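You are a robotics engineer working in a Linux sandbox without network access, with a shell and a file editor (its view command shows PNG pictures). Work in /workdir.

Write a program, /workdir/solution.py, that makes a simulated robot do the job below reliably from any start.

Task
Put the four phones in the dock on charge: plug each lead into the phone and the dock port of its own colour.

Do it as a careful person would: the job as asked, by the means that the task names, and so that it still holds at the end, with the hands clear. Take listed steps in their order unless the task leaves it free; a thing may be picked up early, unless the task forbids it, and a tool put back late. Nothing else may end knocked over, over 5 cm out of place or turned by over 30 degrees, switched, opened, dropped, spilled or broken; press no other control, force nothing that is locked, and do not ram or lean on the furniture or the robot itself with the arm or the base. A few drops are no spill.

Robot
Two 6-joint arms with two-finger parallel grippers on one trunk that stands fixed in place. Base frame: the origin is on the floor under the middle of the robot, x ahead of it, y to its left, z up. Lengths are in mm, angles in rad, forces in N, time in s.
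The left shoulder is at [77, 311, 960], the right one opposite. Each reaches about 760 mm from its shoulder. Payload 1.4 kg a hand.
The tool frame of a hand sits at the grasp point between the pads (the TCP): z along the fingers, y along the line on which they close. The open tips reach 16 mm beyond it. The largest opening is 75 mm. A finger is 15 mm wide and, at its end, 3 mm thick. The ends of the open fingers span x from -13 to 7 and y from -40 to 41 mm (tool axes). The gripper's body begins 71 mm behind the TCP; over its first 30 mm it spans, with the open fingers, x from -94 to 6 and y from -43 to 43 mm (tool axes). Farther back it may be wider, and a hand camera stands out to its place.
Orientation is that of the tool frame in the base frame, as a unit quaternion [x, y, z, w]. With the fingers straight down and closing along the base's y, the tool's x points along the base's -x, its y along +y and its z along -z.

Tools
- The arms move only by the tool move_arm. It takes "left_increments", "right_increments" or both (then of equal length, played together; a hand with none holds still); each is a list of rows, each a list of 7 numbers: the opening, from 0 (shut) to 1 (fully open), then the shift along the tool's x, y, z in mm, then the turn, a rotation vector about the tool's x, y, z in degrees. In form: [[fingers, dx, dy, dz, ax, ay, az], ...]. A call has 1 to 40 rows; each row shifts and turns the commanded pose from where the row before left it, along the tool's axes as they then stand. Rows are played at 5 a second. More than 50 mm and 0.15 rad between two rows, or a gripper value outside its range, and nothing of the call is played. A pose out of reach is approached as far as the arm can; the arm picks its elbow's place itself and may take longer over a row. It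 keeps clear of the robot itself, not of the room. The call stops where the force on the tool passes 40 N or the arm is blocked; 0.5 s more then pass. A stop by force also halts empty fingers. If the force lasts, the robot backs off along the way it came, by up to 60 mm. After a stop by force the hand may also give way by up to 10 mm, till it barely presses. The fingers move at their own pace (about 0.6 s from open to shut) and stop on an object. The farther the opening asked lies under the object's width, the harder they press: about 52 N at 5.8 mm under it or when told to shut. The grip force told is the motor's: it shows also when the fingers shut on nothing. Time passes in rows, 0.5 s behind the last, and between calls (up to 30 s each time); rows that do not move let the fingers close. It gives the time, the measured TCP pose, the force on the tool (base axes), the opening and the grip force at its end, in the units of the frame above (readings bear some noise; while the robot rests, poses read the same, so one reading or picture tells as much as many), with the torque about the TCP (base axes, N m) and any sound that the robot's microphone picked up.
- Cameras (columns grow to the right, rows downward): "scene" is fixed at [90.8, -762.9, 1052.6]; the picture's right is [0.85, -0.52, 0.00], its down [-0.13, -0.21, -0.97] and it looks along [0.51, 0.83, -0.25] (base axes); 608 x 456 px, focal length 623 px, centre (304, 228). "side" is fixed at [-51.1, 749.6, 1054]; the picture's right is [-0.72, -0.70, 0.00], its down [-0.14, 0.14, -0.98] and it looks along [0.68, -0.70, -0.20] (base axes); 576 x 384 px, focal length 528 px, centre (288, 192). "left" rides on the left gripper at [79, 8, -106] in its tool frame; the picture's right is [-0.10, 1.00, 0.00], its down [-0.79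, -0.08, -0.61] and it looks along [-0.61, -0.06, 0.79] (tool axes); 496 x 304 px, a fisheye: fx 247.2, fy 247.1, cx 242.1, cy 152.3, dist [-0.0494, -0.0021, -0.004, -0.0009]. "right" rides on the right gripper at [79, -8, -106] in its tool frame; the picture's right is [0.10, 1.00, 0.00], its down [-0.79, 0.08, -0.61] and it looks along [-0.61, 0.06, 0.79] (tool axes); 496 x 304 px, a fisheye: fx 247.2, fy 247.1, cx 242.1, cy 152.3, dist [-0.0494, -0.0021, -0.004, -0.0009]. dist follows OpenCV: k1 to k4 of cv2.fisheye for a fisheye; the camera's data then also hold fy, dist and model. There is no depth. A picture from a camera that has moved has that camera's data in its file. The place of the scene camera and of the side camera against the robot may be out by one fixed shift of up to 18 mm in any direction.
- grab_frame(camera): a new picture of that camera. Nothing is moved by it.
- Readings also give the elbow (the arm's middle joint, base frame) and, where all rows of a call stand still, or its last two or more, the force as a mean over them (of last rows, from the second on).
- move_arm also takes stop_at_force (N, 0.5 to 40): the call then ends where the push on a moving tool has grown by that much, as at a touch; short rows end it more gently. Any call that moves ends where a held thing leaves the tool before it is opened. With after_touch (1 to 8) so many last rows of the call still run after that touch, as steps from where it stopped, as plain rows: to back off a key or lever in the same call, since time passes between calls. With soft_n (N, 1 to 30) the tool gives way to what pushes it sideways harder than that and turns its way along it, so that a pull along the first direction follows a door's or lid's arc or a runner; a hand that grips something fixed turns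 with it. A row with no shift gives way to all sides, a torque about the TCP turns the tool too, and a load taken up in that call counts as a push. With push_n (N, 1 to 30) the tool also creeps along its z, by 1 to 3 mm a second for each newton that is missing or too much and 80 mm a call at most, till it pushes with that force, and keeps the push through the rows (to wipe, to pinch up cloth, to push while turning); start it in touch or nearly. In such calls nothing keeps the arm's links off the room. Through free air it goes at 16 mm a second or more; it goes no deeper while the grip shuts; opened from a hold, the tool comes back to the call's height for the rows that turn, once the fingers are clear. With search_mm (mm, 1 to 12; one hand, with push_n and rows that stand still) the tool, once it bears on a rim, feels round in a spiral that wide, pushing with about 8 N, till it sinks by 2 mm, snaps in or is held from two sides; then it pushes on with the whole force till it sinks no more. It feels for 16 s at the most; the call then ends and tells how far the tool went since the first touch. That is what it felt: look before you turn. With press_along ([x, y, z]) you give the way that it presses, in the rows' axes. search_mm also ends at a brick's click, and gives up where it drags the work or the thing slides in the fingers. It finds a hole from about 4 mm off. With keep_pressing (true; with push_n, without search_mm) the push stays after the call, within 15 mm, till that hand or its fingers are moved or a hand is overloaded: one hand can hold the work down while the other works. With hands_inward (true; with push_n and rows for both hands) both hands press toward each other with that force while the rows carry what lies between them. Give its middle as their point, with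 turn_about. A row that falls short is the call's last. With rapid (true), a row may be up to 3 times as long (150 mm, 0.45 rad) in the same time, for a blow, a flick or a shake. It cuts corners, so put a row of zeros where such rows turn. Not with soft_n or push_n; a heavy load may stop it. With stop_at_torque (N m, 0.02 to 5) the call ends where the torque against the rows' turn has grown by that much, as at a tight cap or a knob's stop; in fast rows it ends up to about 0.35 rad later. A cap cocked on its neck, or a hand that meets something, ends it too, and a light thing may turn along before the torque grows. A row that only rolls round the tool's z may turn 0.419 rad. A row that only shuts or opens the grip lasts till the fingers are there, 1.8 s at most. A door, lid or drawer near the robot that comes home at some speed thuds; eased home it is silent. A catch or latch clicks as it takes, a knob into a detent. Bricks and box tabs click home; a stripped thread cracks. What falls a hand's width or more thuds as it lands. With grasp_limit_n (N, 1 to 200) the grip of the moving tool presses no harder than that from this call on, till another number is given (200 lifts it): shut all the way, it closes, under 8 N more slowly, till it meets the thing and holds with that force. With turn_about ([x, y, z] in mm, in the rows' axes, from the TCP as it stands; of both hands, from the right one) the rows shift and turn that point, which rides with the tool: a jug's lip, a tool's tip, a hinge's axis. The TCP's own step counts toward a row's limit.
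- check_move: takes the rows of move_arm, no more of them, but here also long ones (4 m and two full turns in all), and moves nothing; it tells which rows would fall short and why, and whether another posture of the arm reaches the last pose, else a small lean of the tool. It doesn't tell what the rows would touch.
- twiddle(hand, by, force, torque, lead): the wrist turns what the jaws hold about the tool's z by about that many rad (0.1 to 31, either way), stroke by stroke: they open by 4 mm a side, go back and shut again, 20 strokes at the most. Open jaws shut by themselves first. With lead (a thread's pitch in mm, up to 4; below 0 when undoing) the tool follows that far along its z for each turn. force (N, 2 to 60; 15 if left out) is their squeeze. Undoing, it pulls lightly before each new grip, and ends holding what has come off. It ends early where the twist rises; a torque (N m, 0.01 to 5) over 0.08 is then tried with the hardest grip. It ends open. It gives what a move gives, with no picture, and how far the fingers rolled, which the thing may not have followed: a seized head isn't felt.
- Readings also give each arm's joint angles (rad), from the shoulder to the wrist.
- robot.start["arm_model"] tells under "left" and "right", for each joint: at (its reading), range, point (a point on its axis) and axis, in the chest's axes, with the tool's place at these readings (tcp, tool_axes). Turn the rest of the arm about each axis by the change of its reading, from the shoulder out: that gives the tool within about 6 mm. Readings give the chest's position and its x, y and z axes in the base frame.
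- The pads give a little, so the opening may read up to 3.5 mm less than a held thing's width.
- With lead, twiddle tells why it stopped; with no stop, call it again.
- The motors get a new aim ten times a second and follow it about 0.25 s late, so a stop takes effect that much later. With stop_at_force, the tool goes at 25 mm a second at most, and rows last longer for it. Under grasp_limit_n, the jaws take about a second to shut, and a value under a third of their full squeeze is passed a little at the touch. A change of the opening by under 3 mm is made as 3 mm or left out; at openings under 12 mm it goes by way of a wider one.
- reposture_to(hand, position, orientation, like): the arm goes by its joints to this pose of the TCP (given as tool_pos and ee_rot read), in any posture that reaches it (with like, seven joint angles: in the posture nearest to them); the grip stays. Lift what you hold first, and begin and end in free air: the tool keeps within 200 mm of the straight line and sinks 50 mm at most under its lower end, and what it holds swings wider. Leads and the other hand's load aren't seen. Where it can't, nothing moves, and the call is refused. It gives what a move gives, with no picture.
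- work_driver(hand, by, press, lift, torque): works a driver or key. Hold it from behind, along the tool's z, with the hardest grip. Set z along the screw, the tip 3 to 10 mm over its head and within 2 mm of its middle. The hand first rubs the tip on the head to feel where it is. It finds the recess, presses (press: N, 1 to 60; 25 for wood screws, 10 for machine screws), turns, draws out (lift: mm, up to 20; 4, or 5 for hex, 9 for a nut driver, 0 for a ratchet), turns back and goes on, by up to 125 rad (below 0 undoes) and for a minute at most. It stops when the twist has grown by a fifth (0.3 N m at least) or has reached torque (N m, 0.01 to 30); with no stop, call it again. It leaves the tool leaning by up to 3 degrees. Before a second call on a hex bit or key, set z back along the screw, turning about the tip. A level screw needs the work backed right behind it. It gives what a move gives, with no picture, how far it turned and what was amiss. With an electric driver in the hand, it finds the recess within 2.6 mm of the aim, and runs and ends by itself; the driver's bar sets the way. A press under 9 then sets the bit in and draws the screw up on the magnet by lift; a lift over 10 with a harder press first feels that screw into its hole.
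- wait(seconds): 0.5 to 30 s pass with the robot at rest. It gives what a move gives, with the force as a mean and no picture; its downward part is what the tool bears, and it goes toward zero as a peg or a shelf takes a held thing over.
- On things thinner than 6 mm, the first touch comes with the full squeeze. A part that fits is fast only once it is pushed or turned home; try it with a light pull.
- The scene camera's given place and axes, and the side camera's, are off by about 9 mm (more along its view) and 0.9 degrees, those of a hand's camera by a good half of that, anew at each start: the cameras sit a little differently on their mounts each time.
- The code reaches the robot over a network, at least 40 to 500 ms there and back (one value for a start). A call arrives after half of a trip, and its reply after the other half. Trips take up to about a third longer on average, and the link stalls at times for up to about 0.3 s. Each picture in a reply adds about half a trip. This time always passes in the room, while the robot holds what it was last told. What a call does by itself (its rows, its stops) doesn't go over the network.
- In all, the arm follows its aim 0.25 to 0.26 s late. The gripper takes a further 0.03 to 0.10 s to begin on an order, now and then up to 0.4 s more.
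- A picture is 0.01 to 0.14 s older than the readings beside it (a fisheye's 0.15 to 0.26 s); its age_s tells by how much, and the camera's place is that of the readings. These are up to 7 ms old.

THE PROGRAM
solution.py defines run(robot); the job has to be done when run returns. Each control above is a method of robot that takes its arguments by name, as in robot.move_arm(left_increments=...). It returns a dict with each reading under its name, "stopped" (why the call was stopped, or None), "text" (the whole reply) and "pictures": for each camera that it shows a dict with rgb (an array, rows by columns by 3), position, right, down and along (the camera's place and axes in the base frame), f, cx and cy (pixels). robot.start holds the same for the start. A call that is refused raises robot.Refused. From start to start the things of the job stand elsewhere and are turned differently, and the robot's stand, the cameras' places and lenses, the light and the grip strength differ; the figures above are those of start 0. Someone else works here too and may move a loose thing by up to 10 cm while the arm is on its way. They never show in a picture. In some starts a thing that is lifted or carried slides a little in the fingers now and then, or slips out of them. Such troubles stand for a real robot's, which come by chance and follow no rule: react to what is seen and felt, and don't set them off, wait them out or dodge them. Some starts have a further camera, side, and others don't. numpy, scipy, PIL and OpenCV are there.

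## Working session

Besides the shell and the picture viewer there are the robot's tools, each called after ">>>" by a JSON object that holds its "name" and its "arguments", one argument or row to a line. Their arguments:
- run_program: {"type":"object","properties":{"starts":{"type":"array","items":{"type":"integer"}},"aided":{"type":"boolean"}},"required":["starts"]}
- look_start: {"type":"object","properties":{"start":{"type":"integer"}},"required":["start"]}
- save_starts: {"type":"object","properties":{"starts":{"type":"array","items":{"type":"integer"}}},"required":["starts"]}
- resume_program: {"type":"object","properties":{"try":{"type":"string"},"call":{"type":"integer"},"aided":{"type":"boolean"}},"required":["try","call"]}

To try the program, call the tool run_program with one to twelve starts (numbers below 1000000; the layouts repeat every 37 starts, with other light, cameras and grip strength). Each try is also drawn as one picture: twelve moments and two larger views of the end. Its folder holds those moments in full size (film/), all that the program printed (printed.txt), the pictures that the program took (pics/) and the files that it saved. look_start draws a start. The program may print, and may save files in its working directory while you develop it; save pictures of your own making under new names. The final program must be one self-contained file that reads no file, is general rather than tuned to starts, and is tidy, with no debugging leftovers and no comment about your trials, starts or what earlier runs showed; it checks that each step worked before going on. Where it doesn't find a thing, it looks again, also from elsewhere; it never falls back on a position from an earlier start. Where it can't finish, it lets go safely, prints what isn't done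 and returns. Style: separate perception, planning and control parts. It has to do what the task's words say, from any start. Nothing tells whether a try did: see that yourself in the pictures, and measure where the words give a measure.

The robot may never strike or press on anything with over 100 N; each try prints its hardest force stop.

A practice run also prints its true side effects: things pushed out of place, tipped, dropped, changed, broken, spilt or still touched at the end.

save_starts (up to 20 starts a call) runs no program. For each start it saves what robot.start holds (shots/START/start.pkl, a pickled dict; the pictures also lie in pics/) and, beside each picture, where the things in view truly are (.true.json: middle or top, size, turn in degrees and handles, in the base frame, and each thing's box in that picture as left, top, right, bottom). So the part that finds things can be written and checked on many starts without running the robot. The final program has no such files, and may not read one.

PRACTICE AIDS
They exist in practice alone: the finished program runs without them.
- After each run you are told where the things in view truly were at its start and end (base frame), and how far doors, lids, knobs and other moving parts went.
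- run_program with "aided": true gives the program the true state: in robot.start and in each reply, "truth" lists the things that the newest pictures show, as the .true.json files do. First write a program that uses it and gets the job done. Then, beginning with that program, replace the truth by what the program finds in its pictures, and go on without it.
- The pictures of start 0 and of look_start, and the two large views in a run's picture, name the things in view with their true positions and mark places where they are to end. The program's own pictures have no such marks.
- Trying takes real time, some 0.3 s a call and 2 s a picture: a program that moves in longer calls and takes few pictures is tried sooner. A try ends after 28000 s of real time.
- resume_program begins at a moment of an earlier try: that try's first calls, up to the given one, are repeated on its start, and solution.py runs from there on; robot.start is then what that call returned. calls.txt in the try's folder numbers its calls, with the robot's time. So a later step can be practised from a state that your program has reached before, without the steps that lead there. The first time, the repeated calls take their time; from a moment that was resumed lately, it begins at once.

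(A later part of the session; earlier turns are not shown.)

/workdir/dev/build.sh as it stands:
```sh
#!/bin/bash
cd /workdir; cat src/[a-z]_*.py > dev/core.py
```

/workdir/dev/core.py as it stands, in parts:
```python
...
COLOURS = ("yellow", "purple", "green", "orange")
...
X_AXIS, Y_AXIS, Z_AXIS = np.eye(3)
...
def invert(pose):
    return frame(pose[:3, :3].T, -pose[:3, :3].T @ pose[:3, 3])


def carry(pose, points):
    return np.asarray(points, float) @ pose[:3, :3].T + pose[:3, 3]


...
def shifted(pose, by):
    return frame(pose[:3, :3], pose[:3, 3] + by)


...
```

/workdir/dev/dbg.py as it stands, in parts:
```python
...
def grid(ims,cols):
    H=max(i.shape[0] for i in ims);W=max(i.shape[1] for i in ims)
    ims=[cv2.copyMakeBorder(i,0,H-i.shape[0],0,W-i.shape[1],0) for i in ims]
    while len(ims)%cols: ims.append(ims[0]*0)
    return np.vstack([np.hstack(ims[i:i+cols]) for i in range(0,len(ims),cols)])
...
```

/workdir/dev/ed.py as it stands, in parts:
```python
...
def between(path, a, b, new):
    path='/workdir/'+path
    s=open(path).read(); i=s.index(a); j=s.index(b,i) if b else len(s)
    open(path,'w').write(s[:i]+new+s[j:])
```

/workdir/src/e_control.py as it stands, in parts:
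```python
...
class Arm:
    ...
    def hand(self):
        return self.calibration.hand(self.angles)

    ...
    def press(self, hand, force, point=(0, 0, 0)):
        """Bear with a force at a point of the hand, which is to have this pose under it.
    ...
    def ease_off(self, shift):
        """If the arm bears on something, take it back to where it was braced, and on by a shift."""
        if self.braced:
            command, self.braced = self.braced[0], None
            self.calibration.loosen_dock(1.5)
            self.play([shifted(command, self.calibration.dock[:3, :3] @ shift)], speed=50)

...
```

```bash
cd /workdir; cat dev/harness.py; cat dev/stub_main.py dev/stub_ready.py dev/log.sh dev/full.sh dev/shots.py
```

```text
"""dev only: wraps the robot and the program's steps to log them"""
import sys,pickle,time,traceback,functools
sys.path.insert(0,'/workdir/dev')
import core
from core import *
np.set_printoptions(precision=1,suppress=True,linewidth=220)
OUT=[None]; SPY=[None]; KEEP=[True]
def P(*a):
    if OUT[0] is None: OUT[0]=open('out.txt','w')
    print(*a,file=OUT[0],flush=True)
class Spy:
    def __init__(s,robot):
        s.robot=robot; s.start=robot.start; s.Refused=robot.Refused; s.n=0; s.T={}; s.last=robot.start; s.upd(robot.start); s.t0=time.time(); s.pics=0; SPY[0]=s
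    def upd(s,r):
        for t in r.get('truth',[]): s.T[t['name']]=t
    def __getattr__(s,name):
        f=getattr(s.robot,name)
        def g(**k):
            r=f(**k); s.n+=1; s.upd(r)
            if 'left_tool_pos' in r: s.last=r
            if r.get('stopped') or 'out of reach' in r['text'] and name=='move_arm': P('   !!',s.n,r.get('stopped'),[l for l in r['text'].split('\n') if 'reach' in l])
            if name=='check_move' and 'fall short' in r['text']: P('      check',s.n,r['text'][:160].replace('\n',' '))
            if name=='move_arm':
                for l in r['text'].split('\n'):
                    if 'sound' in l or 'heard' in l: P('      ',s.n,l[:120])
            return r
        return g
    def show(s,name):
        t=s.T.get(name); d=s.T.get('charging dock')
        if not t or not d: return None
        D=level(*d['centre'][:2],720,d['yaw']+90)@level(-72,0,0)
        return carry(invert(D),t['centre']).round(0),round((t.get('yaw',0)-d['yaw']+180)%360-180),t.get('tilt')
def dump(name,obj):
    pickle.dump(obj,open(name+'.pkl','wb'))
def keep(arm,picture,tag,**more):
    dump('%03d_%s'%(arm.robot.n,tag),dict(data=picture.data,hand=arm.hand,mount=arm.mount,width=arm.width,read=arm.read,angles=arm.angles,truth=dict(arm.robot.T),dock=arm.calibration.dock,paints=arm.dock.paints,occupied=[(s,h.name) for s,h in arm.dock.occupied],load=arm.load,doubt=arm.calibration.doubt(arm.angles),**more))
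_init=Picture.__init__
def init(self,data): _init(self,data); self.data=data
Picture.__init__=init
def pose6(T): return np.r_[T[:3,3],Rotation.from_matrix(T[:3,:3]).as_euler('ZYX',degrees=True)]
def hand6(H): return np.r_[H[:3,3],Rotation.from_matrix(H[:3,:3]@np.diag([-1,1,-1])).as_euler('ZYX',degrees=True)]
def freeze(name,job,**more):
    arms=[job.left,job.right]; r=arms[0].robot
    for a in arms: a.robot=None
    pl=job.plugged
    dump(name,dict(job=job,n=r.n,**more))
    for a in arms: a.robot=r
    P('frozen',name,'at call',r.n)
def thaw(path,spy):
    d=pickle.load(open(path,'rb')); j=d['job']
    for a in (j.left,j.right): a.robot=spy
    j.plugged,j.dock.occupied,j.dock.latched=({(s,WIDE if sh==WIDE else SLIM) for s,sh in S} for S in (j.plugged,j.dock.occupied,j.dock.latched))
    spy.n=d['n']; return d
def wrap(owner,name,after=None,before=None):
    if not hasattr(owner,name): return
    f=getattr(owner,name)
    @functools.wraps(f)
    def g(*a,**k):
        if before: before(*a,**k)
        try: r=f(*a,**k)
        except Trouble as e:
            if not getattr(e,'told',0): P(SPY[0].n,'TROUBLE in',name,e); e.told=1
            raise
        if after: after(r,*a,**k)
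        return r
    setattr(owner,name,g)
N=lambda:SPY[0].n
def lead_truth(paint): return {sh.name:SPY[0].show(f'{sh.name} {COLOURS[paint]} plug') for sh in (WIDE,SLIM)}
CTX={}
def instrument():
    look=Arm.look
    def look2(a,*x,**k):
        H=a.hand; p=look(a,*x,**k); CTX['jump']=untwist(invert(H)@a.hand)
        if KEEP[0]: keep(a,p,a.side,sighted=a.sighting is not None)
        CTX['sight']=a.sighting and (a.sighting.inliers,round(float(a.sighting.share),2))
        if np.abs(CTX['jump']).max()>4 or a.sighting is None: P('     look',N(),a.side,hand6(a.hand).round(0),CTX['jump'],CTX['sight'])
        return p
    Arm.look=look2
    fp=core.fit_plug
    def fp2(*a,**k):
        r=fp(*a,**k); CTX.setdefault('fits',[]).append(r); return r
    core.fit_plug=fp2
    def clear(*a,**k): CTX['fits']=[]
    def shares(): s=[round(float(f.share),2) for f,_ in CTX['fits']]; return s if len(s)<5 else (s[0],max(s))
    wrap(core,'locate_dock',lambda r,a:P(N(),'located',a.side,a.calibration.state[:10],untwist(invert(a.given_mount)@a.mount)[:3]))
    wrap(core,'find_plugs',lambda r,p,c,b,paint,sh:P('  ',N(),'plugs',COLOURS[paint],[(s.name,pose6(l.pose)[:4].round(0),round(float(l.quality),2)) for s,l in r.items()]))
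    for nm in ('grip','shift','pull'):
        wrap(core,'plan_'+nm,lambda r,a,pl,o,f,nm=nm:P('  ',N(),'plan',nm,pl.shape.name,'fussy' if f else '',*([None] if r is None else [hand6(r.hand).round(0),r.opening]+([hand6(r.way[-1]).round(0)] if r.way else []))) if (r is None or r.way) else P('  ',N(),'grip',hand6(r.hand).round(0),r.opening))
    wrap(core,'plan_room',lambda r,*a:P(N(),'room',r))
    wrap(core,'push_dock_back',lambda r,a,d:P(N(),'pushed dock',*([SPY[0].T['charging dock']['centre']] if SPY[0].T else [])))
    wrap(core,'touch_bench',lambda r,a,h:P('  ',N(),'touch',hand6(a.hand),'aim',hand6(h)[:2],a.force))
    wrap(core,'pick_up',lambda r,a,g:P(N(),'picked',g.plug.shape.name,'w',a.width,untwist(invert(flat(g.plug.pose,g.plug.shape.height/2))@g.hand@r)[[0,2,4]],shares()),clear)
    def tipinfo(a,shape,held,aim): return pose6(invert(aim)@a.hand@held@level(shape.tip,0,0))
    def tr(a,shape,aim):
        slot=int(np.argmin([abs(port_pose(k,shape)[1,3]-aim[1,3]) for k in range(4)]))
        return [SPY[0].show(f'{shape.name} {COLOURS[a.dock.paints[slot]]} plug')] if SPY[0].T else []
    wrap(core,'find_held_plug',lambda r,p,m,shape,paint,held:P('  ',N(),'in hand',None if r is None else untwist(invert(held)@r)[[0,2,4]],*([SPY[0].show(f'{shape.name} {COLOURS[paint]} plug')] if SPY[0].T else [])))
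    wrap(core,'plan_carry',lambda r,a,shape,held,*x:P('  ',N(),'carry',[pose6(h@held)[:3].round(0) for h in r]))
    wrap(core,'hold_dock',lambda r,a,y:P(N(),'hold',hand6(a.hand),a.force))
    wrap(core,'line_up',lambda r,a,shape,held,aim:P('  ',N(),'lined up',tipinfo(a,shape,held,aim),CTX['sight'],a.force,*tr(a,shape,aim)))
    def prepush(a,shape,held,aim,pu): CTX['push']=(shape,held,aim)
    def pushed(r,a,shape,held,aim,pu): CTX['push']=None; P('  ',N(),'pushed',r,a.force,*tr(a,shape,aim))
    wrap(core,'push_in',pushed,prepush)
    def looked(r,a,*x,**k):
        if CTX.get('push'):
            shape,held,aim=CTX['push']; P('      ',N(),'tip',tipinfo(a,shape,held,aim),'F',a.force,*tr(a,shape,aim))
    wrap(Arm,'look',looked)
    for n in ('insert','examine_plug','grasp_in_port','check_hold','sight_dock','close_on'): wrap(core,n)
    wrap(core,'put_down',lambda r,a,way:P(N(),'put down',hand6(way[-1])))
    wrap(core,'pinch_cord',lambda r,a,g:P(N(),'pinched',a.width))
    def settled(r,a,*x,**k):
        if CTX.get('push'):
            shape,held,aim=CTX['push']; P('      ',N(),'tip~',tipinfo(a,shape,held,aim)[:3],'F',a.force)
    wrap(Arm,'settle',settled)
    wrap(core,'find_seated_plug',lambda r,p,c,shape,paint,port:P(N(),'seated',shape.name,COLOURS[paint],r and round(r,1),shares(),*([lead_truth(paint)] if SPY[0].T else [])),clear)
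    wrap(Job,'approach_lead'); wrap(Job,'get_ready'); wrap(Job,'recover',None,lambda j:(P('-- recover'),CTX.update(push=None)))
    wrap(Job,'connect',None,lambda j,slot,*a,**k:(P('== connect',slot,'t',round(time.time()-SPY[0].t0)),freeze('job%03d'%N(),j)))
    wrap(Job,'finish',lambda r,j:P('FINISHED',len(j.plugged),'calls',N(),'clock',SPY[0].last['clock']))
import sys; sys.path.insert(0,'/workdir/dev')
from harness import *
def run(robot):
    robot=Spy(robot); instrument()
    try: core.run(robot)
    except Exception: P(traceback.format_exc())
    P('time',time.time()-robot.t0)
import sys; sys.path.insert(0,'/workdir/dev')
from harness import *
def run(robot):
    robot=Spy(robot); instrument()
    wrap(Arm,'press',lambda r,a,h,f,*x:P('   press',N(),np.array(f),'->',hand6(a.hand),a.force))
    job=Job(robot)
    job.find_dock0=job.find_dock
    n=[0]
    def fd():
        n[0]+=1
        if n[0]==1: job.find_dock0()
        else: robot.grab_frame(camera='scene'); P(robot.T.get('charging dock'))
    job.find_dock=fd
    try: job.get_ready()
    except Exception: P(traceback.format_exc())
#!/bin/bash
# log.sh RUN [from to]: the short log
grep -v "look \|touch\| tip \| tip~ \|[0-9] grip \|  check " /workdir/runs/$1/out.txt | sed 's/array//g; s/  */ /g; s/np.float64//g' | awk -v a=${2:-0} -v b=${3:-99999} '{n=$1+0; if(n>0)c=n; if(c>=a&&c<=b)print}' | cut -c1-${W:-170}
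#!/bin/bash
sed 's/array//g; s/  */ /g; s/np.float64//g' /workdir/runs/$1/out.txt | awk -v a=${2:-0} -v b=${3:-99999} '{n=$1+0; if($1=="look"||$1=="check"||$1=="!!")n=$2+0; if(n>0)c=n; if(c>=a&&c<=b)print}' | cut -c1-${W:-190}
from dbg import *
run,out,cols,k=sys.argv[1],sys.argv[2],int(sys.argv[3]),float(sys.argv[4])
ims=[]
for n in sys.argv[5:]:
    r=run
    if ':' in n: r,n=n.split(':'); r=run.split('_start')[0]+'_start'+r
    f=sorted(glob.glob(f'/workdir/runs/{r}/[0-9]*_*t.pkl'),key=lambda f:abs(int(f.split('/')[-1].split('_')[0])-int(n)+.1))[0]
    p,d=kept(f); im=canvas(p,k); cv2.putText(im,r[4:]+' '+f.split('/')[-1][:-4],(3,16),0,.55,(0,0,255),2); ims.append(im)
cv2.imwrite('/workdir/v/'+out,grid(ims,cols))
```

```bash
cd /workdir/dev; W=200 bash full.sh 027_start15 395 600 | grep -v "check" | head -120
```

```text
 401 touch [ 205. -225.9 -0.3 -14.6 -16.7 0.1] aim [ 210.1 -229.1] [-8.1 9.6 4.6]
403 put down [ 210.1 -229.1 0. -15. -18. 0. ]
 408 plugs green [('wide', ([ 220., -227., 4., -24.]), 0.89), ('slim', ([ 212., -251., 4., -9.]), 0.78)]
 408 plan grip wide fussy None
 411 plan shift wide fussy [ 200. -218. 0. -24. -18. 0.] 25.0 [ 200. -243. -0. -24. -18. 0.]
 look 413 right [ 202. -220. 30. -24. -18. 0.] [0. 0. 0. 0. 0. 0.] None
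 413 plugs green [('wide', ([ 218., -227., 3., -27.]), 0.83), ('slim', ([ 209., -251., 3., -18.]), 0.7)]
 413 plan grip wide fussy None
 416 plan shift wide fussy [ 198. -217. 0. -27. -18. 0.] 25.0 [ 198. -247. 0. -25. -18. 0.]
 425 touch [ 196.6 -216.4 -1. -26.9 -18.3 -0. ] aim [ 196.1 -215.4] [-1.9 -0.7 2.9]
 look 426 right [ 197. -216. -1. -27. -18. -0.] [0. 0. 0. 0. 0. 0.] None
427 picked wide w 15.0 [ 2. -1.1 0.3] (0.83, 0.83)
 438 touch [ 199.7 -247.3 -0.4 -24.6 -18.2 0. ] aim [ 198. -247.2] [-14.5 11.6 1.9]
440 put down [ 198. -247.2 0. -25. -18. 0. ]
 445 plugs green [('wide', ([ 202., -251., 4., -43.]), 0.91), ('slim', ([ 199., -274., 4., -20.]), 0.87)]
 445 plan grip wide None
 448 plan shift wide [ 186. -236. 0. -43. -18. 0.] 25.0 [ 182. -252. 0. -25. -18. -0.]
 look 450 right [ 188. -240. 29. -43. -18. 1.] [0. 0. 0. 0. 0. 0.] None
 450 plugs green [('wide', ([ 203., -253., 3., -45.]), 0.82), ('slim', ([ 197., -277., 5., -34.]), 0.55)]
 450 plan grip wide None
 453 plan shift wide [ 187. -238. 0. -45. -18. 0.] 25.0 [ 183. -254. 0. -25. -18. 0.]
 459 touch [ 185.2 -236.3 -1.8 -45.2 -18.2 -0.1] aim [ 185.3 -236.2] [5.8 1.4 7.9]
 look 460 right [ 185. -236. -2. -45. -18. -0.] [0. 0. 0. 0. 0. 0.] None
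461 picked wide w 14.9 [ 1.5 -1.1 0.2] (0.89, 0.89)
 472 touch [ 181.8 -253.5 -0.7 -24.9 -17.8 -0.1] aim [ 182.7 -254.2] [-5.2 11.8 1.6]
474 put down [ 182.7 -254.2 0. -25. -18. 0. ]
 479 plugs green [('wide', ([ 191., -261., 4., -46.]), 0.94), ('slim', ([ 188., -295., 4., -37.]), 0.87)]
 479 plan grip wide None
 482 plan shift wide [ 176. -245. 0. -46. -18. 0.] 25.0 [ 171. -262. 0. -25. -18. 0.]
 look 484 right [ 175. -247. 29. -47. -18. 1.] [0. 0. 0. 0. 0. 0.] None
 484 plugs green [('wide', ([ 189., -263., 3., -47.]), 0.89), ('slim', ([ 184., -298., 4., -44.]), 0.76)]
 484 plan grip wide None
 487 plan shift wide [ 174. -247. 0. -47. -18. 0.] 25.0 [ 169. -264. 0. -25. -18. 0.]
 493 touch [ 171.6 -245.3 -1.4 -46.7 -17.8 0.1] aim [ 172.3 -245.3] [-0.9 0. 5. ]
 look 494 right [ 172. -245. -1. -47. -18. 0.] [0. 0. 0. 0. 0. 0.] None
495 picked wide w 14.9 [ 1.9 -0.9 -0.2] (0.94, 0.94)
 506 touch [ 168.3 -265.3 -0.7 -24.9 -17.7 -0.2] aim [ 169.2 -263.8] [ 1. 14.6 2.9]
508 put down [ 169.2 -263.8 0. -25. -18. 0. ]
 look 513 right [ 42. -281. 152. 0. -0. -0.] [-4.7 3.5 -1.9 0.2 -0.3 -0.7] (114, 0.87)
 513 plugs green [('slim', ([ 177., -310., 4., -51.]), 0.93)]
 516 plugs green [('slim', ([ 175., -310., 4., -53.]), 0.99)]
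 519 plugs green [('wide', ([ 182., -270., 5., -73.]), 0.78), ('slim', ([ 175., -310., 4., -52.]), 0.94)]
 519 plan grip wide None
 522 plan shift wide [ 176. -249. 0. -73. -18. 0.] 25.0 [ 162. -271. 0. -25. -18. 0.]
 look 524 right [ 173. -247. 28. -74. -18. 0.] [0. 0. 0. 0. 0. 0.] None
 524 plugs green [('slim', ([ 177., -283., 3., -75.]), 0.49)]
 look 529 right [ -16. -109. 139. 0. 14. -0.] [-4.6 4.4 0.4 0.3 -0.4 -0.3] (131, 0.76)
 529 plugs green []
 532 plugs green [('slim', ([ 170., -309., 4., -51.]), 0.92)]
 535 plugs green []
 look 538 right [ 188. -190. 149. -0. -20. 0.] [0. 0. 0. 0. 0. 0.] None
 538 plugs green []
 look 541 right [ 189. -302. 168. -0. -20. -0.] [0. 0. 0. 0. 0. 0.] None
 541 plugs green []
 544 plugs green [('slim', ([ 174., -310., 3., -56.]), 0.84)]
 545 grip [ 163. -295. 0. -56. -24. 0.] 27.0
 look 547 right [ 164. -294. 29. -56. -24. -0.] [0. 0. 0. 0. 0. 0.] None
 547 plugs green [('slim', ([ 170., -312., 4., -56.]), 0.94)]
 548 grip [ 159. -296. 0. -56. -30. 0.] 27.0
 554 touch [ 158.2 -294.5 -1. -56. -30.4 -0. ] aim [ 157.8 -294.4] [-2. -0.2 4.5]
 look 555 right [ 158. -295. -1. -56. -30. -0.] [0. 0. 0. 0. 0. 0.] None
 561 touch [ 160. -297. -0.9 -56.4 -30.1 -0.1] aim [ 160. -296.9] [-1.7 -0.4 3. ]
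 look 562 right [ 160. -297. -1. -56. -30. -0.] [0. 0. 0. 0. 0. 0.] None
 568 touch [ 160.5 -299.6 -1. -56.5 -29.9 -0.1] aim [ 160.5 -299.3] [-0.1 0.3 2.7]
 look 569 right [ 160. -300. -1. -57. -30. -0.] [0. 0. 0. 0. 0. 0.] None
570 picked slim w 11.8 [-0.5 -1. -0.1] (0.88, 0.94)
 572 carry [([ 167., -317., 22.]), ([ 167., -317., 22.]), ([ -36., -250., 22.]), ([-36., -41., 22.]), ([-21., -41., 22.]), ([-21., -41., 33.])]
 look 577 left [ 69. 163. 71. -0. -9. 0.] [0. 0. 0. 0. 0. 0.] None
581 hold [ 66.7 165.4 53.5 -0.1 -9.5 0.3] [-0.4 -0.2 28. ]
 look 582 right [ -62. -104. 23. 10. -24. -17.] [0. 0. 0. 0. 0. 0.] None
 582 in hand [0. 0.1 0. ] (([ -20., -140., 24.]), 13, 89)
 look 585 right [-71. -83. 44. 11. -16. -17.] [0. 0. 0. 0. 0. 0.] None
 look 586 right [-71. -83. 44. 11. -16. -17.] [0. 0. 0. 0. 0. 0.] None
586 TROUBLE in sight_dock the dock is not where it was
 !! 590 stopped in row 7 (right hand): the force on the tool passed its limit at 42 N (the readings are from after the stop); the commanded pose is now the measured one []
590 TROUBLE in touch_bench the right arm was held up
-- recover
```

```bash
cd /workdir/dev; cat lay.py; ls ../v | tail -30; ls ../runs/027_start15 | grep -v pkl
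```

```text
from dbg import *
T=pickle.load(open('truths.pkl','rb')); D=pickle.load(open('docks.pkl','rb'))
for k in sorted(T):
    d=D[k]; s=f'{k:2d} dock {d[0,3]:3.0f} {d[1,3]:4.0f} {heading(d):3.0f} '
    for c in COLOURS:
        ps=[T[k].get(f'{n} {c} plug') for n in('wide','slim')]
        if None in ps: s+='|      ?          '; continue
        m=carry(invert(d),np.mean([p['centre'] for p in ps],axis=0)); s+=f'|{c[0]} {m[0]:4.0f} {m[1]:4.0f} {ps[0]["yaw"]+90-heading(d):4.0f} '
    print(s)
m0.png
m18.png
m27.png
m36.png
m9.png
mounts.pkl
s14.png
s16.png
s17.png
s2.png
s20.png
s23.png
s27.png
s28.png
s32.png
s34.png
s7.png
s9.png
src_backup_017
u1.png
u10.png
u3.png
u5.png
u6.png
u7.png
w1.png
w2.png
w5.png
w6.png
w7.png
calls.txt
film
film.png
out.txt
pics
printed.txt
solution.py
```

```bash
cd /workdir/dev; python3 shots.py 027_start15 a1.png 3 1.0 519 544 569 577 582 585; sed -n 570,592p ../runs/027_start15/calls.txt | cut -c1-220
```

```text
570 679.6 s move_arm
571 679.7 s check_move
572 679.9 s check_move
573 688.5 s move_arm
574 693.1 s move_arm
575 693.2 s check_move
576 696.2 s move_arm
577 696.3 s grab_frame
578 697.6 s move_arm
579 699.2 s move_arm
580 700.6 s move_arm
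581 702.0 s move_arm
582 702.1 s grab_frame
583 702.5 s check_move
584 706.3 s move_arm
585 706.4 s grab_frame
586 706.7 s grab_frame
587 707.1 s check_move
588 715.7 s move_arm
589 717.5 s move_arm
590 719.5 s move_arm
591 720.9 s move_arm
592 723.0 s move_arm
```

View /workdir/v/a1.png

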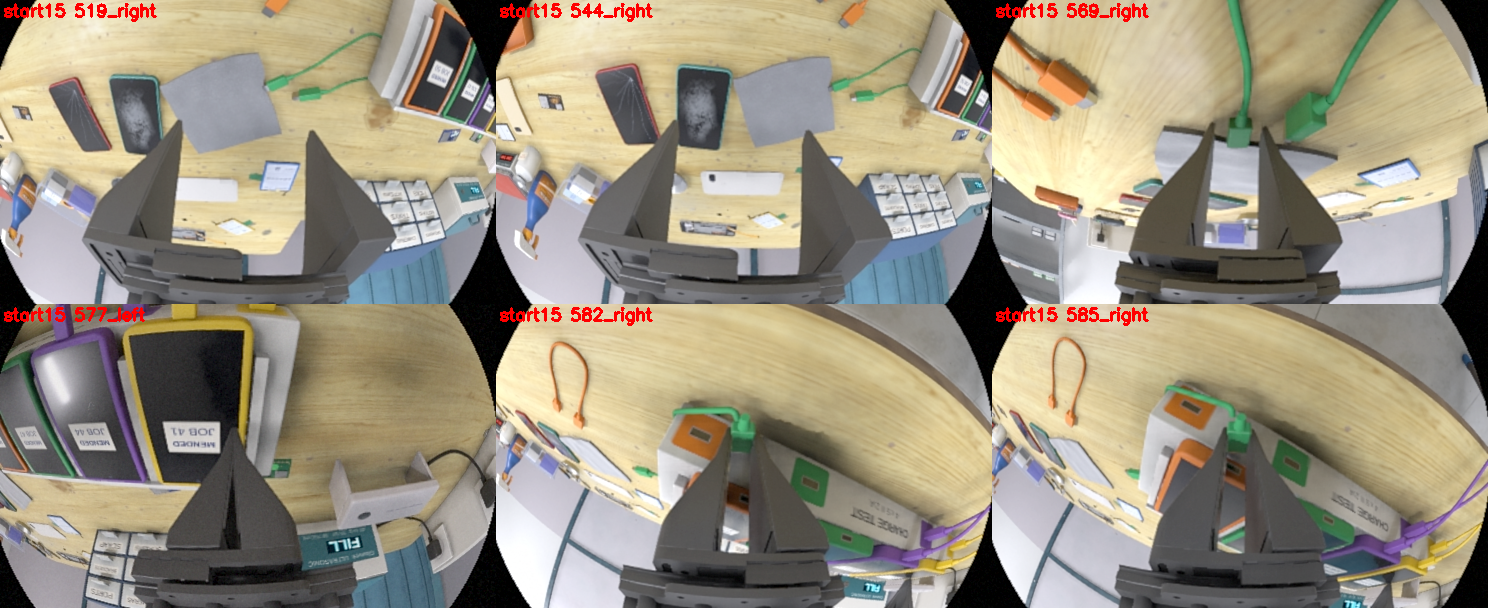

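```bash
cd /workdir/dev; python3 lay.py | sort -k3 -n | head -40; cat dbg.py | head -60
```

```text
15 dock 344   48  -0 |y  108  378   24 |p   78  268   10 |g  220 -207   -9 |o   88 -336  -29 
29 dock 347   56  -3 |y  100  335   -1 |p  158  245    7 |g  103 -243    5 |o   65 -359   13 
14 dock 353  146  -1 |y   69  397   32 |p  142  308    5 |g  197 -195    5 |o   80 -309   27 
 6 dock 371   69   1 |y   57  332  -19 |p   21  241  -21 |g   36 -254   -3 |o  142 -243   15 
 3 dock 372  125  -3 |y   39  331   15 |p  111  237    7 |g  140 -237    8 |o    2 -333   32 
28 dock 380  107   1 |y   31  318   -9 |p  122  271  -10 |g   71 -257    8 |o   91 -359    7 
 4 dock 388   28  -9 |y   18  303   39 |p  115  271   12 |g  132 -241   12 |o   83 -333   20 
35 dock 388  110  -3 |y   71  358   28 |p   68  252    4 |g  123 -233   10 |o   71 -323  -10 
27 dock 394   19  -0 |y  -30  302  -10 |p  118  266    8 |g   12 -264  -15 |o   72 -359    2 
36 dock 400   74   1 |y   80  319   28 |p  167  234    6 |g  215 -248  -10 |o  150 -250   -6 
17 dock 407  -46   4 |y  125  355  -11 |p  172  259  -33 |g  107 -260   -2 |o   78 -361    8 
24 dock 407  175  -4 |y   18  303   12 |p  118  253   10 |g  246 -218   -2 |o   77 -352  -31 
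30 dock 408   64   3 |y  132  345  -23 |p   93  254   -7 |g   56 -241    1 |o    0 -351   -4 
 8 dock 414   28  -5 |y   28  361   18 |p  109  269  -13 |g  227 -220   25 |o  148 -299  -24 
 5 dock 418   55  -1 |y  -22  350   30 |p  142  234    0 |g  213 -224   14 |o  136 -252    1 
11 dock 419   -5   8 |y   70  353  -19 |p   65  274  -17 |g   -6 -245   22 |o   58 -357  -16 
13 dock 420   96  -3 |y   83  384   39 |p   63  264    3 |g   21 -238    1 |o  219 -189   17 
12 dock 422   54   1 |y   90  383   -2 |p   56  233   -7 |g   97 -251   -4 |o   57 -373   15 
10 dock 428   -6   2 |y  107  374  -16 |p  112  274   -6 |g   74 -233    0 |o  103 -319   -1 
18 dock 433  110   4 |y   85  348   -4 |p   88  252  -17 |g  100 -239    3 |o  -25 -333  -25 
16 dock 434  111   3 |y  154  363  -37 |p  117  246   16 |g   72 -251  -13 |o  230 -239   33 
21 dock 434   -2  -7 |y  -83  384  -24 |p   54  320   14 |g  217 -123   10 |o   85 -300   -2 
 2 dock 444  -37   6 |y   71  307  -15 |p  174  260  -31 |g   12 -271   -9 |o  107 -308  -43 
26 dock 450  113  -5 |y   13  361   35 |p   26  253   -6 |g  173 -232   14 |o   80 -328   -8 
32 dock 455   75   2 |y  140  310  -28 |p  144  228   -2 |g   64 -281   -1 |o  112 -359   -6 
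 7 dock 463  126   3 |y  136  301  -21 |p   56  234  -23 |g  286 -239   -4 |o   50 -358   24 
19 dock 467   11  -6 |y  106  346    8 |p    8  260    6 |g  144 -239   19 |o   54 -352  -20 
 9 dock 470   42   3 |y   99  358   13 |p   13  245  -19 |g   64 -233   -7 |o  -41 -308    7 
 1 dock 473   70   3 |y   46  367  -22 |p  145  244  -19 |g   87 -253  -27 |o   15 -376  -40 
22 dock 484  -32  -4 |y   68  369    9 |p  132  255   28 |g   81 -240  -11 |o  153 -361   20 
31 dock 486  117   2 |y  132  359   24 |p  119  272  -11 |g   62 -252   -7 |o   87 -351  -19 
 0 dock 496    5  -4 |y  110  397   36 |p   11  242   -2 |g  280 -209   14 |o  126 -348   26 
20 dock 499    6   1 |y   52  319   35 |p  154  293  -12 |g    3 -237    3 |o  256 -224    9 
33 dock 504    5   2 |y  143  334  -14 |p   79  247    3 |g  206 -237    2 |o   39 -339  -24 
23 dock 505  -35  -0 |y   12  322  -30 |p  100  261   -1 |g  206 -220   14 |o   68 -345  -20 
34 dock 523    6 -12 |y   22  382   30 |p  -23  256   11 |g  155 -228    6 |o  135 -359  -15 
25 dock 531  182   4 |y   63  330  -20 |p   86  239  -12 |g   15 -277   -6 |o  -62 -356  -30 
import sys,pickle,json,glob,time
sys.path.insert(0,'/workdir/dev')
from core import *
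np.set_printoptions(precision=2,suppress=True,linewidth=220)
def read_hand(r,h): return frame(Rotation.from_quat(r[h+'_ee_rot']).as_matrix(),r[h+'_tool_pos'])@frame(origin=TIP_CORNER)
def views(run):
    L=pickle.load(open(run+'/log.pkl','rb')); out=[]; TT={}
    for k,r in L:
        for t in r.get('truth',[]): TT.setdefault(t['name'],t)
        if k!='pic': last=r; continue
        for c,p in r['pictures'].items():
            if c in('left','right'): out.append((c,p,last))
    return L[0][1],TT,out
def true_dock(TT):
    t=TT['charging dock']; return level(*t['centre'][:2],720,t['yaw']+90)@level(-72,0,0)
def true_plug(t,shape): return level(*t['centre'][:2],720+shape.height/2,t['yaw']+90)@level((45 if shape is WIDE else 40)/2-shape.tip,0,0)
def canvas(pic,k,gamma=.7): return cv2.resize((255*(pic.rgb/255)**gamma).astype(np.uint8),None,fx=k,fy=k,interpolation=cv2.INTER_CUBIC)[...,::-1].copy()
def dots(im,uv,k,col=(255,255,255),r=12):
    for u in uv:
        if np.abs(u).max()<2000: cv2.circle(im,tuple(np.int32(((u+.5)*k-.5)*16)),r,col,-1,cv2.LINE_AA,4)
def grid(ims,cols):
    H=max(i.shape[0] for i in ims);W=max(i.shape[1] for i in ims)
    ims=[cv2.copyMakeBorder(i,0,H-i.shape[0],0,W-i.shape[1],0) for i in ims]
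    while len(ims)%cols: ims.append(ims[0]*0)
    return np.vstack([np.hstack(ims[i:i+cols]) for i in range(0,len(ims),cols)])
def load_pic(path):
    d=json.load(open(path[:-4]+'.json')); d['rgb']=cv2.imread(path)[...,::-1].copy(); return Picture(d)
def kept(path):
    d=pickle.load(open(path,'rb')); p=Picture(d['data']); p.hide_fingers(invert(d['mount']),d['width']); return p,d
def zoom(pic,centre,half,k,marks=(),gamma=.5):
    x0,y0=int(centre[0]-half[0]),int(centre[1]-half[1])
    im=cv2.warpAffine((255*(pic.rgb/255)**gamma).astype(np.uint8),np.array([[k,0,-k*x0+(k-1)/2],[0,k,-k*y0+(k-1)/2]],float),(2*half[0]*k,2*half[1]*k),flags=cv2.INTER_CUBIC)[...,::-1].copy()
    for uv,col in marks: dots(im,np.asarray(uv)-(x0,y0),k,col,20)
    return im
def plug_marks(pic,pose,shape,paint,masked=False):
    o=plug_outline(shape,paint,invert(pose)[:3,3]); f,a,g,s=find_edges(pic,pose,o,3,masked,True)
    return [(pic.project(carry(pose,o.points)),(255,255,255)),(f[g],(0,255,0))]
```

>>> {"name": "look_start", "arguments": {
  "start": 15
}}

```text
clock: 0.0
left_tool_pos: [349.7, 183.9, 954.1]
left_ee_rot: [0.0, 1.0, -0.002, 0.002]
left_force: [-0.3, -0.5, -0.1]
left_ft_torque: [-0.03, 0.0, 0.05]
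left_gripper_width: 75.0
left_grasp_force: 0.1
left_joint angles: [0.333, 0.311, 0.0, 1.566, 1.26, 1.567, 0.332]
left_elbow: [155.0, 267.0, 1211.0]
right_tool_pos: [268.0, -51.7, 954.3]
right_ee_rot: [-0.002, 1.0, 0.003, -0.001]
right_force: [-0.2, -0.1, -0.2]
right_ft_torque: [-0.01, 0.02, -0.03]
right_gripper_width: 75.0
right_grasp_force: 0.0
right_joint angles: [0.775, 0.312, 0.0, 1.564, 1.262, 1.566, 0.773]
right_elbow: [131.9, -229.1, 1211.1]
chest position: [0.0, 0.1, 960.0]
chest axes: [[1.0, 0.0004, 0.0], [-0.0004, 1.0, 0.0], [0.0, 0.0, 1.0]]
pictures: runs/029_start15/pics/000_scene.png, runs/029_start15/pics/000_right.png, runs/029_start15/pics/000_left.png, runs/029_start15/pics/000_side.png
```

View /workdir/runs/029_start15/pics/000_scene.png

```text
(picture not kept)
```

```bash
cd /workdir/dev; W=200 bash log.sh 027_start15 0 400 | head -90
```

```text
20 located left [336.4 51.7 718.5 0.5 0. 0.4 0.1 1.9 0.9 -0.7] [ 3.7 -1.2 0.9]
40 located right [337.1 48. 718.7 -0.3 -0.2 0.7 0.2 1.5 -0.6 -1.8] [-3.4 -0.9 2.3]
74 room 30
91 pushed dock [453.0, 49.0, 749.0]
109 located left [371.9 53.7 717.1 0.9 -0. 0.4 0.4 1.7 0.8 -0.7] [ 3.8 -1.2 0.9]
129 located right [374. 49. 717.3 -0.3 -0.3 0.8 0.4 1.5 -0.5 -1.5] [-3.3 -1. 2.4]
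== connect 1 t 74
frozen job131 at call 131
 134 plugs purple [('wide', ([ 55., 289., 4., 9.]), 0.98), ('slim', ([ 62., 247., 3., 7.]), 0.88)]
 137 plugs purple [('wide', ([ 58., 290., 4., 10.]), 0.57), ('slim', ([ 62., 247., 3., 8.]), 0.74)]
145 picked slim w 11.8 [ 1.8 -1. -0.1] (0.76, 0.76)
 147 carry [([ 62., 247., 22.]), ([ 62., 250., 22.]), ([-36., 250., 22.]), ([-36., 41., 22.]), ([-21., 41., 22.]), ([-21., 41., 33.])]
154 hold [ 66.2 -166.6 48.2 -0.3 -9.2 -0.6] [ 1.5 1.3 26. ]
 155 in hand [-0.1 -0.2 0. ] (([-36., 40., 32.]), 0, 91)
 164 lined up [-1.6 -0.1 -0.6 -0.1 0.1 -0.1] (255, 0.93) [ 0.8 -0.6 -0.7] (([-23., 40., 50.]), 0, 91)
 176 heard: snap
 177 pushed True [-2.3 2.6 3.9] (([-14., 41., 51.]), 0, 92)
189 seated slim purple -0.2 [1.0, 0.56, 0.44] {'wide': (([-57., 209., 4.]), 58, 90), 'slim': (([-14., 41., 51.]), 0, 91)}
 192 plugs purple [('wide', ([-49., 222., 4., 58.]), 0.96)]
 195 plugs purple [('wide', ([-45., 225., 4., 57.]), 0.6)]
209 picked wide w 14.8 [-0.7 -1. -0.1] (0.91, 0.91)
 210 carry [([-49., 221., 22.]), ([-23., 123., 22.]), ([-23., 123., 22.])]
217 hold [ 66.7 -84.8 48.3 0.1 -9.3 -0.9] [ 0.1 -0.1 26.8]
 218 in hand [-0.1 -0.2 0. ] (([-38., 124., 21.]), 0, 90)
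 227 lined up [-2.3 -0.6 -0.2 -0.3 -0.1 -0.4] (163, 0.95) [ 0.8 -2.5 -1.6] (([-25., 81., 22.]), 0, 90)
 240 heard: snap
 241 pushed True [-2.1 1.1 7.1] (([-14., 82., 22.]), 0, 90)
253 seated wide purple 0.4 [1.0, 0.5, 0.7] {'wide': (([-14., 82., 22.]), 0, 90), 'slim': (([-14., 41., 51.]), 0, 91)}
== connect 0 t 180
frozen job253 at call 253
 256 plugs yellow [('wide', ([ 78., 401., 4., 26.]), 0.84), ('slim', ([ 95., 361., 3., 23.]), 0.94)]
 259 plugs yellow [('wide', ([ 82., 401., 2., 24.]), 0.79), ('slim', ([ 98., 360., 1., 21.]), 0.88)]
268 picked slim w 11.8 [ 0.4 -0.9 -0.4] (0.76, 0.76)
 270 carry [([ 96., 362., 22.]), ([ 96., 362., 22.]), ([-36., 250., 22.]), ([-36., 123., 22.]), ([-21., 123., 22.]), ([-21., 123., 33.])]
277 hold [ 67.1 -84.4 48.3 -0.2 -9.5 -0.5] [-0.4 -0.7 24.7]
 278 in hand [-0.1 -0.2 0. ] (([-37., 124., 33.]), 0, 89)
 291 lined up [-2. 0.2 0.5 0.2 0. -0. ] (195, 0.9) [-1. 1.5 -0.9] (([-22., 123., 51.]), 0, 90)
 302 heard: snap
 303 pushed True [-5.6 2.3 10.1] (([-14., 123., 51.]), 0, 90)
315 seated slim yellow -0.6 [0.72, 0.72, 0.22] {'wide': (([-36., 299., 4.]), 52, 90), 'slim': (([-14., 123., 51.]), 0, 90)}
 318 plugs yellow [('wide', ([-27., 311., 3., 55.]), 0.83)]
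 321 plugs yellow [('wide', ([-25., 310., 3., 52.]), 0.93)]
329 picked wide w 14.6 [-0.9 -1.1 0.3] (0.77, 0.83)
 330 carry [([-28., 308., 22.]), ([-23., 205., 22.]), ([-23., 205., 22.])]
338 hold [ 65.5 -3.5 49.6 42.7 -20.8 0.2] [-2.4 -2.1 26.8]
 339 in hand [-0. -0.1 0. ] (([-37., 206., 22.]), 0, 90)
 344 lined up [-1.9 -0.2 -0. -0.1 0.2 -0. ] (97, 0.93) [-1.8 0.6 0.9] (([-26., 164., 22.]), 0, 90)
 359 heard: snap
 360 pushed True [-1.2 -0.5 5.9] (([-15., 164., 22.]), 0, 90)
372 seated wide yellow 0.0 [0.95, 0.4, 0.4] {'wide': (([-15., 164., 22.]), 0, 90), 'slim': (([-14., 123., 51.]), 0, 90)}
== connect 2 t 294
frozen job372 at call 372
 377 plugs green [('wide', ([ 232., -201., 4., -14.]), 0.92), ('slim', ([ 212., -238., 4., 0.]), 0.82)]
 377 plan grip wide fussy None
 380 plan shift wide fussy [ 211. -195. 2. -17. -18. 9.] 25.0 [ 211. -225. 2. -17. -18. 9.]
 382 plugs green [('wide', ([ 231., -200., 2., -15.]), 0.72), ('slim', ([ 210., -238., 3., -7.]), 0.6)]
 382 plan grip wide fussy None
 385 plan shift wide fussy [ 210. -194. 0. -15. -18. 0.] 25.0 [ 210. -229. 0. -15. -18. 0.]
392 picked wide w 14.9 [ 1.8 -1. 0.1] (0.86, 0.86)
```

```bash
cd /workdir/dev; ls ../shots | tr '\n' ' '; python3 - <<'E'
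from dbg import *
ims=[]
for s in (15,21,13,14):
    f=glob.glob(f'/workdir/shots/{s}/pics/*scene.png')[0]
    im=cv2.imread(f); T=json.load(open(f[:-4]+'.true.json'))
    T=T if isinstance(T,list) else T.get('things',T)
    t=[t for t in T if t['name']==('orange lead' if s==13 else 'green lead')][0]
    print(s,t)
    b=t['box']; c=((b[0]+b[2])//2-20,(b[1]+b[3])//2)
    x0,y0=max(0,int(c[0])-90),max(0,int(c[1])-55)
    ims.append(cv2.resize(im[y0:y0+110,x0:x0+180],None,fx=4,fy=4,interpolation=cv2.INTER_CUBIC))
cv2.imwrite('/workdir/v/a1.png',grid(ims,2))
E
```

```text
0 1 10 11 12 13 14 15 16 17 18 19 2 20 21 22 23 24 25 26 27 28 29 3 30 31 32 33 34 35 36 4 5 6 7 8 9 15 {'name': 'green lead', 'centre': [479.0, -146.0, 722.0], 'corners': [[430.0, -157.0, 722.0], [543.0, -177.0, 724.0], [546.0, -135.0, 724.0], [436.0, -120.0, 722.0]], 'top_z': 724.0, 'box': [328, 306, 424, 337]}
21 {'name': 'green lead', 'centre': [548.0, -156.0, 722.0], 'corners': [[499.0, -140.0, 722.0], [502.0, -177.0, 722.0], [616.0, -174.0, 724.0], [610.0, -132.0, 724.0]], 'top_z': 724.0}Traceback (most recent call last):
  File "<stdin>", line 9, in <module>
KeyError: 'box'
```

View /workdir/v/a1.png

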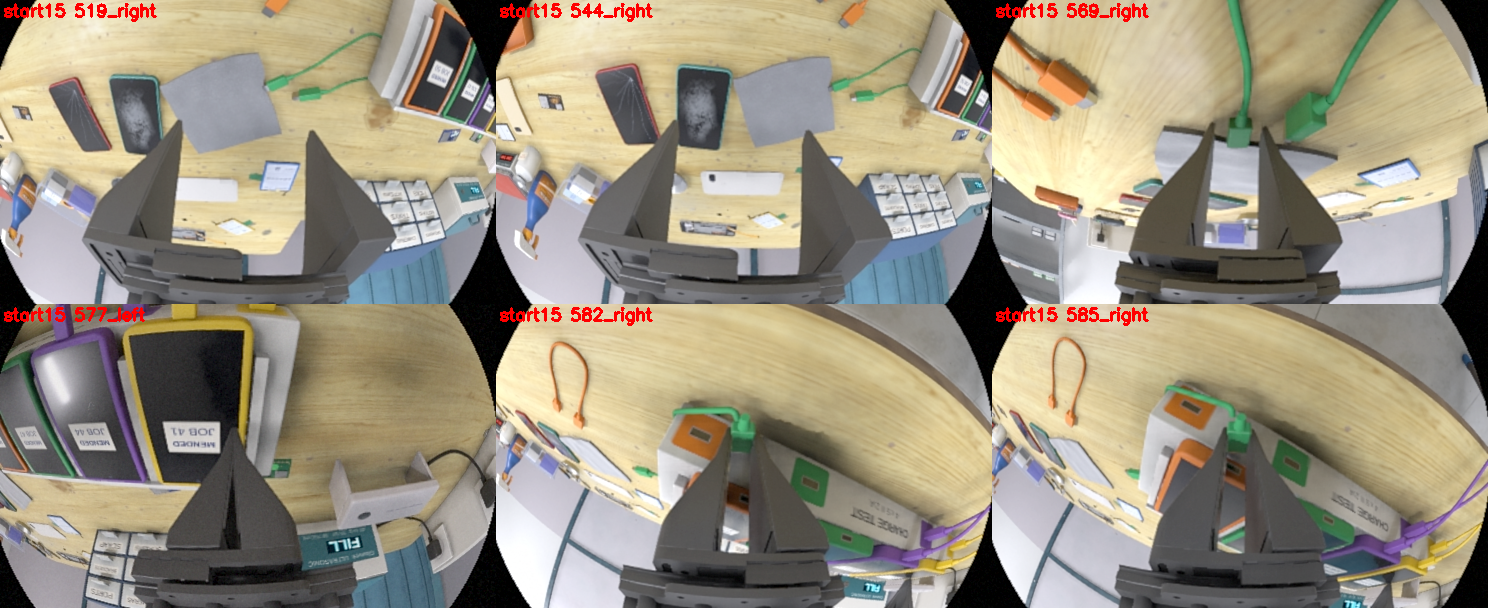

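```bash
cd /workdir/dev; python3 - <<'E'
from dbg import *
D=pickle.load(open('docks.pkl','rb')); TT=pickle.load(open('truths.pkl','rb'))
for s in sorted(TT):
    for c in COLOURS:
        t=TT[s].get(c+' lead')
        if not t or 'corners' not in t: continue
        p=carry(invert(D[s]),t['corners'])
        # sample the polygon
        q=np.vstack([np.linspace(p[i],p[(i+1)%4],20) for i in range(4)])
        ins=(q[:,0]>0)&(q[:,0]<144)&(np.abs(q[:,1])<187)
        if ins.any(): print(s,c,p[:,:3].round(0).tolist())
print(TT[15]['charging dock'])
ims=[]
for s,c in ((15,(350,315)),(21,(330,290)),(13,(330,290)),(14,(330,290))):
    f=glob.glob(f'/workdir/shots/{s}/pics/*scene.png')[0]
    im=cv2.imread(f); d=json.load(open(f[:-4]+'.json'))
    P=carry(D[s],[110,-190,0])-np.array(d['position']); z=P@d['along']; c=(P@d['right']/z*d['f']+d['cx'],P@d['down']/z*d['f']+d['cy'])
    x0,y0=max(0,int(c[0])-90),max(0,int(c[1])-55)
    ims.append(cv2.resize(im[y0:y0+110,x0:x0+180],None,fx=4,fy=4,interpolation=cv2.INTER_CUBIC))
cv2.imwrite('/workdir/v/a2.png',grid(ims,2))
E
```

```text
14 green [[63.0, -209.0, 2.0], [70.0, -242.0, 2.0], [180.0, -217.0, 4.0], [174.0, -175.0, 4.0]]
15 green [[86.0, -205.0, 2.0], [198.0, -225.0, 4.0], [202.0, -183.0, 4.0], [92.0, -168.0, 2.0]]
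21 green [[82.0, -128.0, 20.0], [90.0, -165.0, 20.0], [203.0, -147.0, 22.0], [191.0, -106.0, 22.0]]
22 purple [[5.0, 210.0, 2.0], [23.0, 178.0, 2.0], [126.0, 228.0, 4.0], [104.0, 264.0, 4.0]]Traceback (most recent call last):
  File "<stdin>", line 12, in <module>
KeyError: 'charging dock'
```

View /workdir/v/a2.png

```text
The path /workdir/v/a2.png does not exist. Please provide a valid path.
```

```bash
cd /workdir/dev; python3 - <<'E'
from dbg import *
D=pickle.load(open('docks.pkl','rb')); TT=pickle.load(open('truths.pkl','rb'))
print(D[21].round(2)); print([ (k,v) for k,v in TT[21].items() if 'green' in k or 'dock' in k])
ims=[]
for s in (15,21,13,14):
    f=glob.glob(f'/workdir/shots/{s}/pics/*scene.png')[0]
    im=cv2.imread(f); d=json.load(open(f[:-4]+'.json'))
    P=carry(D[s],[110,-190,0])-np.array(d['position']); z=P@d['along']; c=(P@d['right']/z*d['f']+d['cx'],P@d['down']/z*d['f']+d['cy'])
    x0,y0=max(0,int(c[0])-90),max(0,int(c[1])-55)
    ims.append(cv2.resize(im[y0:y0+110,x0:x0+180],None,fx=4,fy=4,interpolation=cv2.INTER_CUBIC))
cv2.imwrite('/workdir/v/a2.png',grid(ims,2))
E
```

```text
[[  0.99   0.13   0.   434.  ]
 [ -0.13   0.99   0.    -2.  ]
 [  0.     0.     1.   702.  ]
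 [  0.     0.     0.     1.  ]]
[('green lead', {'name': 'green lead', 'centre': [548.0, -156.0, 722.0], 'corners': [[499.0, -140.0, 722.0], [502.0, -177.0, 722.0], [616.0, -174.0, 724.0], [610.0, -132.0, 724.0]], 'top_z': 724.0}), ('wide green plug', {'name': 'wide green plug', 'centre': [632.0, -131.0, 724.0], 'size': [16.0, 9.0, 45.0], 'yaw': -87.0, 'tilt': 90, 'foot_top_z': [720.0, 729.0], 'box': [55, 207, 63, 214]}), ('slim green plug', {'name': 'slim green plug', 'centre': [634.0, -173.0, 724.0], 'size': [13.0, 8.0, 40.0], 'yaw': -87.0, 'tilt': 90, 'foot_top_z': [720.0, 728.0], 'box': [49, 206, 55, 213]})]
```

View /workdir/v/a2.png

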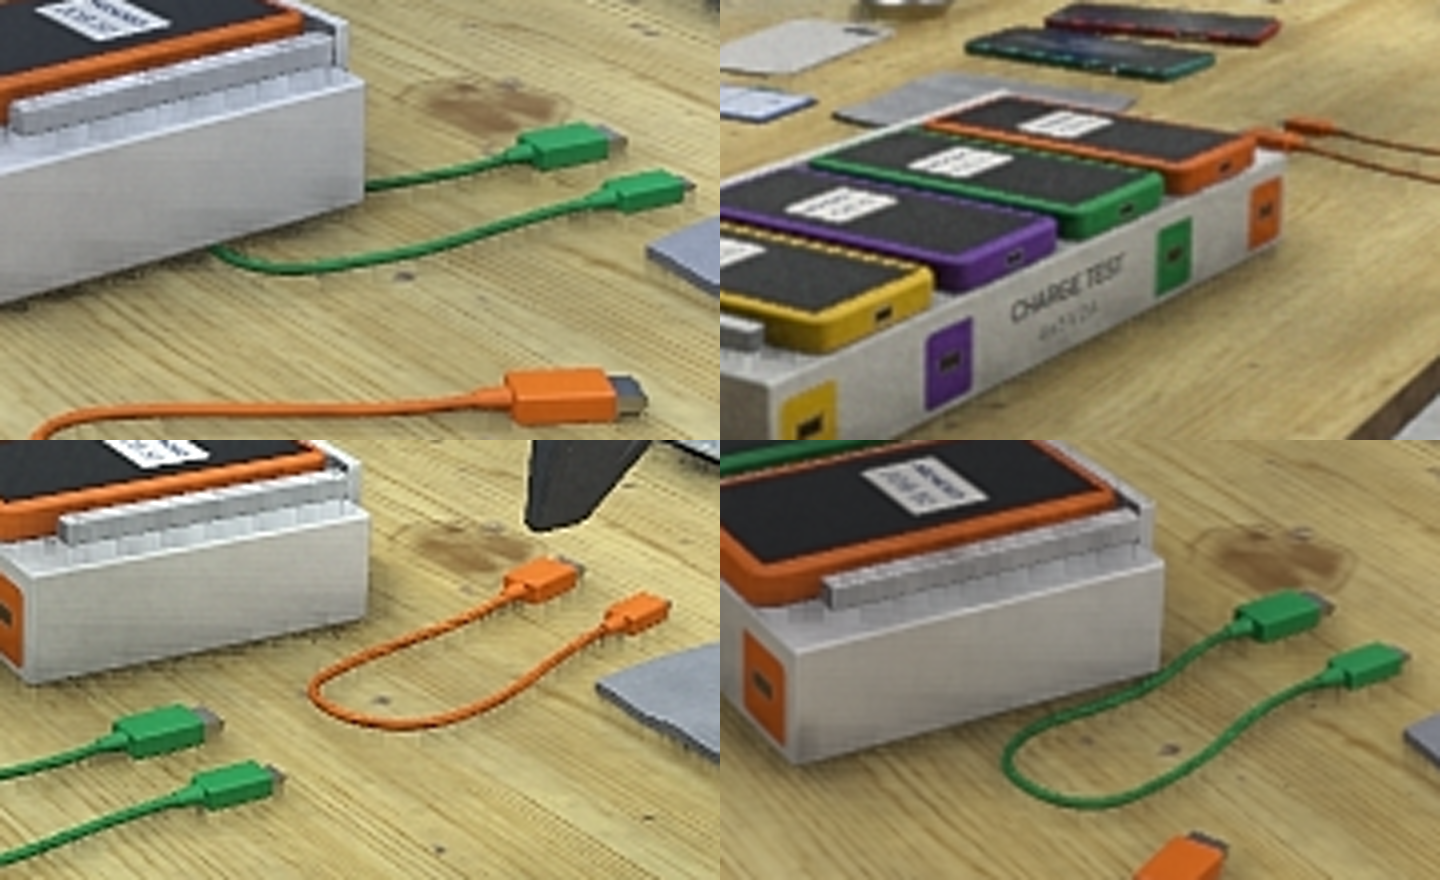

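```bash
cd /workdir/dev; cat ed.py; python3 - <<'E'
from ed import *
between('src/e_control.py','    force, pushed = 4.0, 0.0\n','    arm.ease_off((pushed - 4) * X_AXIS)\n','''    force, pushed = 6 * X_AXIS, 0.0
    while pushed < distance and force[0] < 30:
        arm.press(shifted(touching, (pushed + 3) * X_AXIS), force)
        earlier, pushed = pushed, max(0.0, arm.hand[0, 3] - touching[0, 3] - 3)
        # A hand that bears down on the dock would make it stick and then lurch.
        force = np.clip(force + (2.0 * (pushed < earlier + 2), 0, 0.6 * (arm.force[2] + 2)), 0, (30, 0, 16))
''')
E
grep -n "def push_dock_back" -A22 ../src/e_control.py; bash build.sh; cd ..; cp dev/stub_ready.py solution.py
```

```text
def sub(path, old, new, count=1):
    path='/workdir/'+path
    s=open(path).read()
    assert old in s, (path, old)
    open(path,'w').write(s.replace(old,new,count))
def between(path, a, b, new):
    path='/workdir/'+path
    s=open(path).read(); i=s.index(a); j=s.index(b,i) if b else len(s)
    open(path,'w').write(s[:i]+new+s[j:])
215:def push_dock_back(arm, distance):
216-    """Slide the dock away from the robot by the middle of its front, pushing no harder than it takes."""
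217-    touching = hand_pose((-12, 0, 25), 0, 30)
218-    before = shifted(touching, -8 * X_AXIS)
219-    if not arm.can_reach(*route(arm.hand, before)):
220-        raise Trouble("there is no room to push the dock back")
221-    arm.fly(at_height(before, 75), 0)
222-    sight_dock(arm)
223-    arm.move(before, speed=60)
224-    arm.brace()
225-    force, pushed = 6 * X_AXIS, 0.0
226-    while pushed < distance and force[0] < 30:
227-        arm.press(shifted(touching, (pushed + 3) * X_AXIS), force)
228-        earlier, pushed = pushed, max(0.0, arm.hand[0, 3] - touching[0, 3] - 3)
229-        # A hand that bears down on the dock would make it stick and then lurch.
230-        force = np.clip(force + (2.0 * (pushed < earlier + 2), 0, 0.6 * (arm.force[2] + 2)), 0, (30, 0, 16))
231-    arm.ease_off((pushed - 4) * X_AXIS)
232-    park(arm)
233-
234-
235-def touch_bench(arm, hand):
236-    """Lower the fingertips from a little above this pose till they stand lightly on the bench."""
237-    above = shifted(hand, 6 * Z_AXIS)
```

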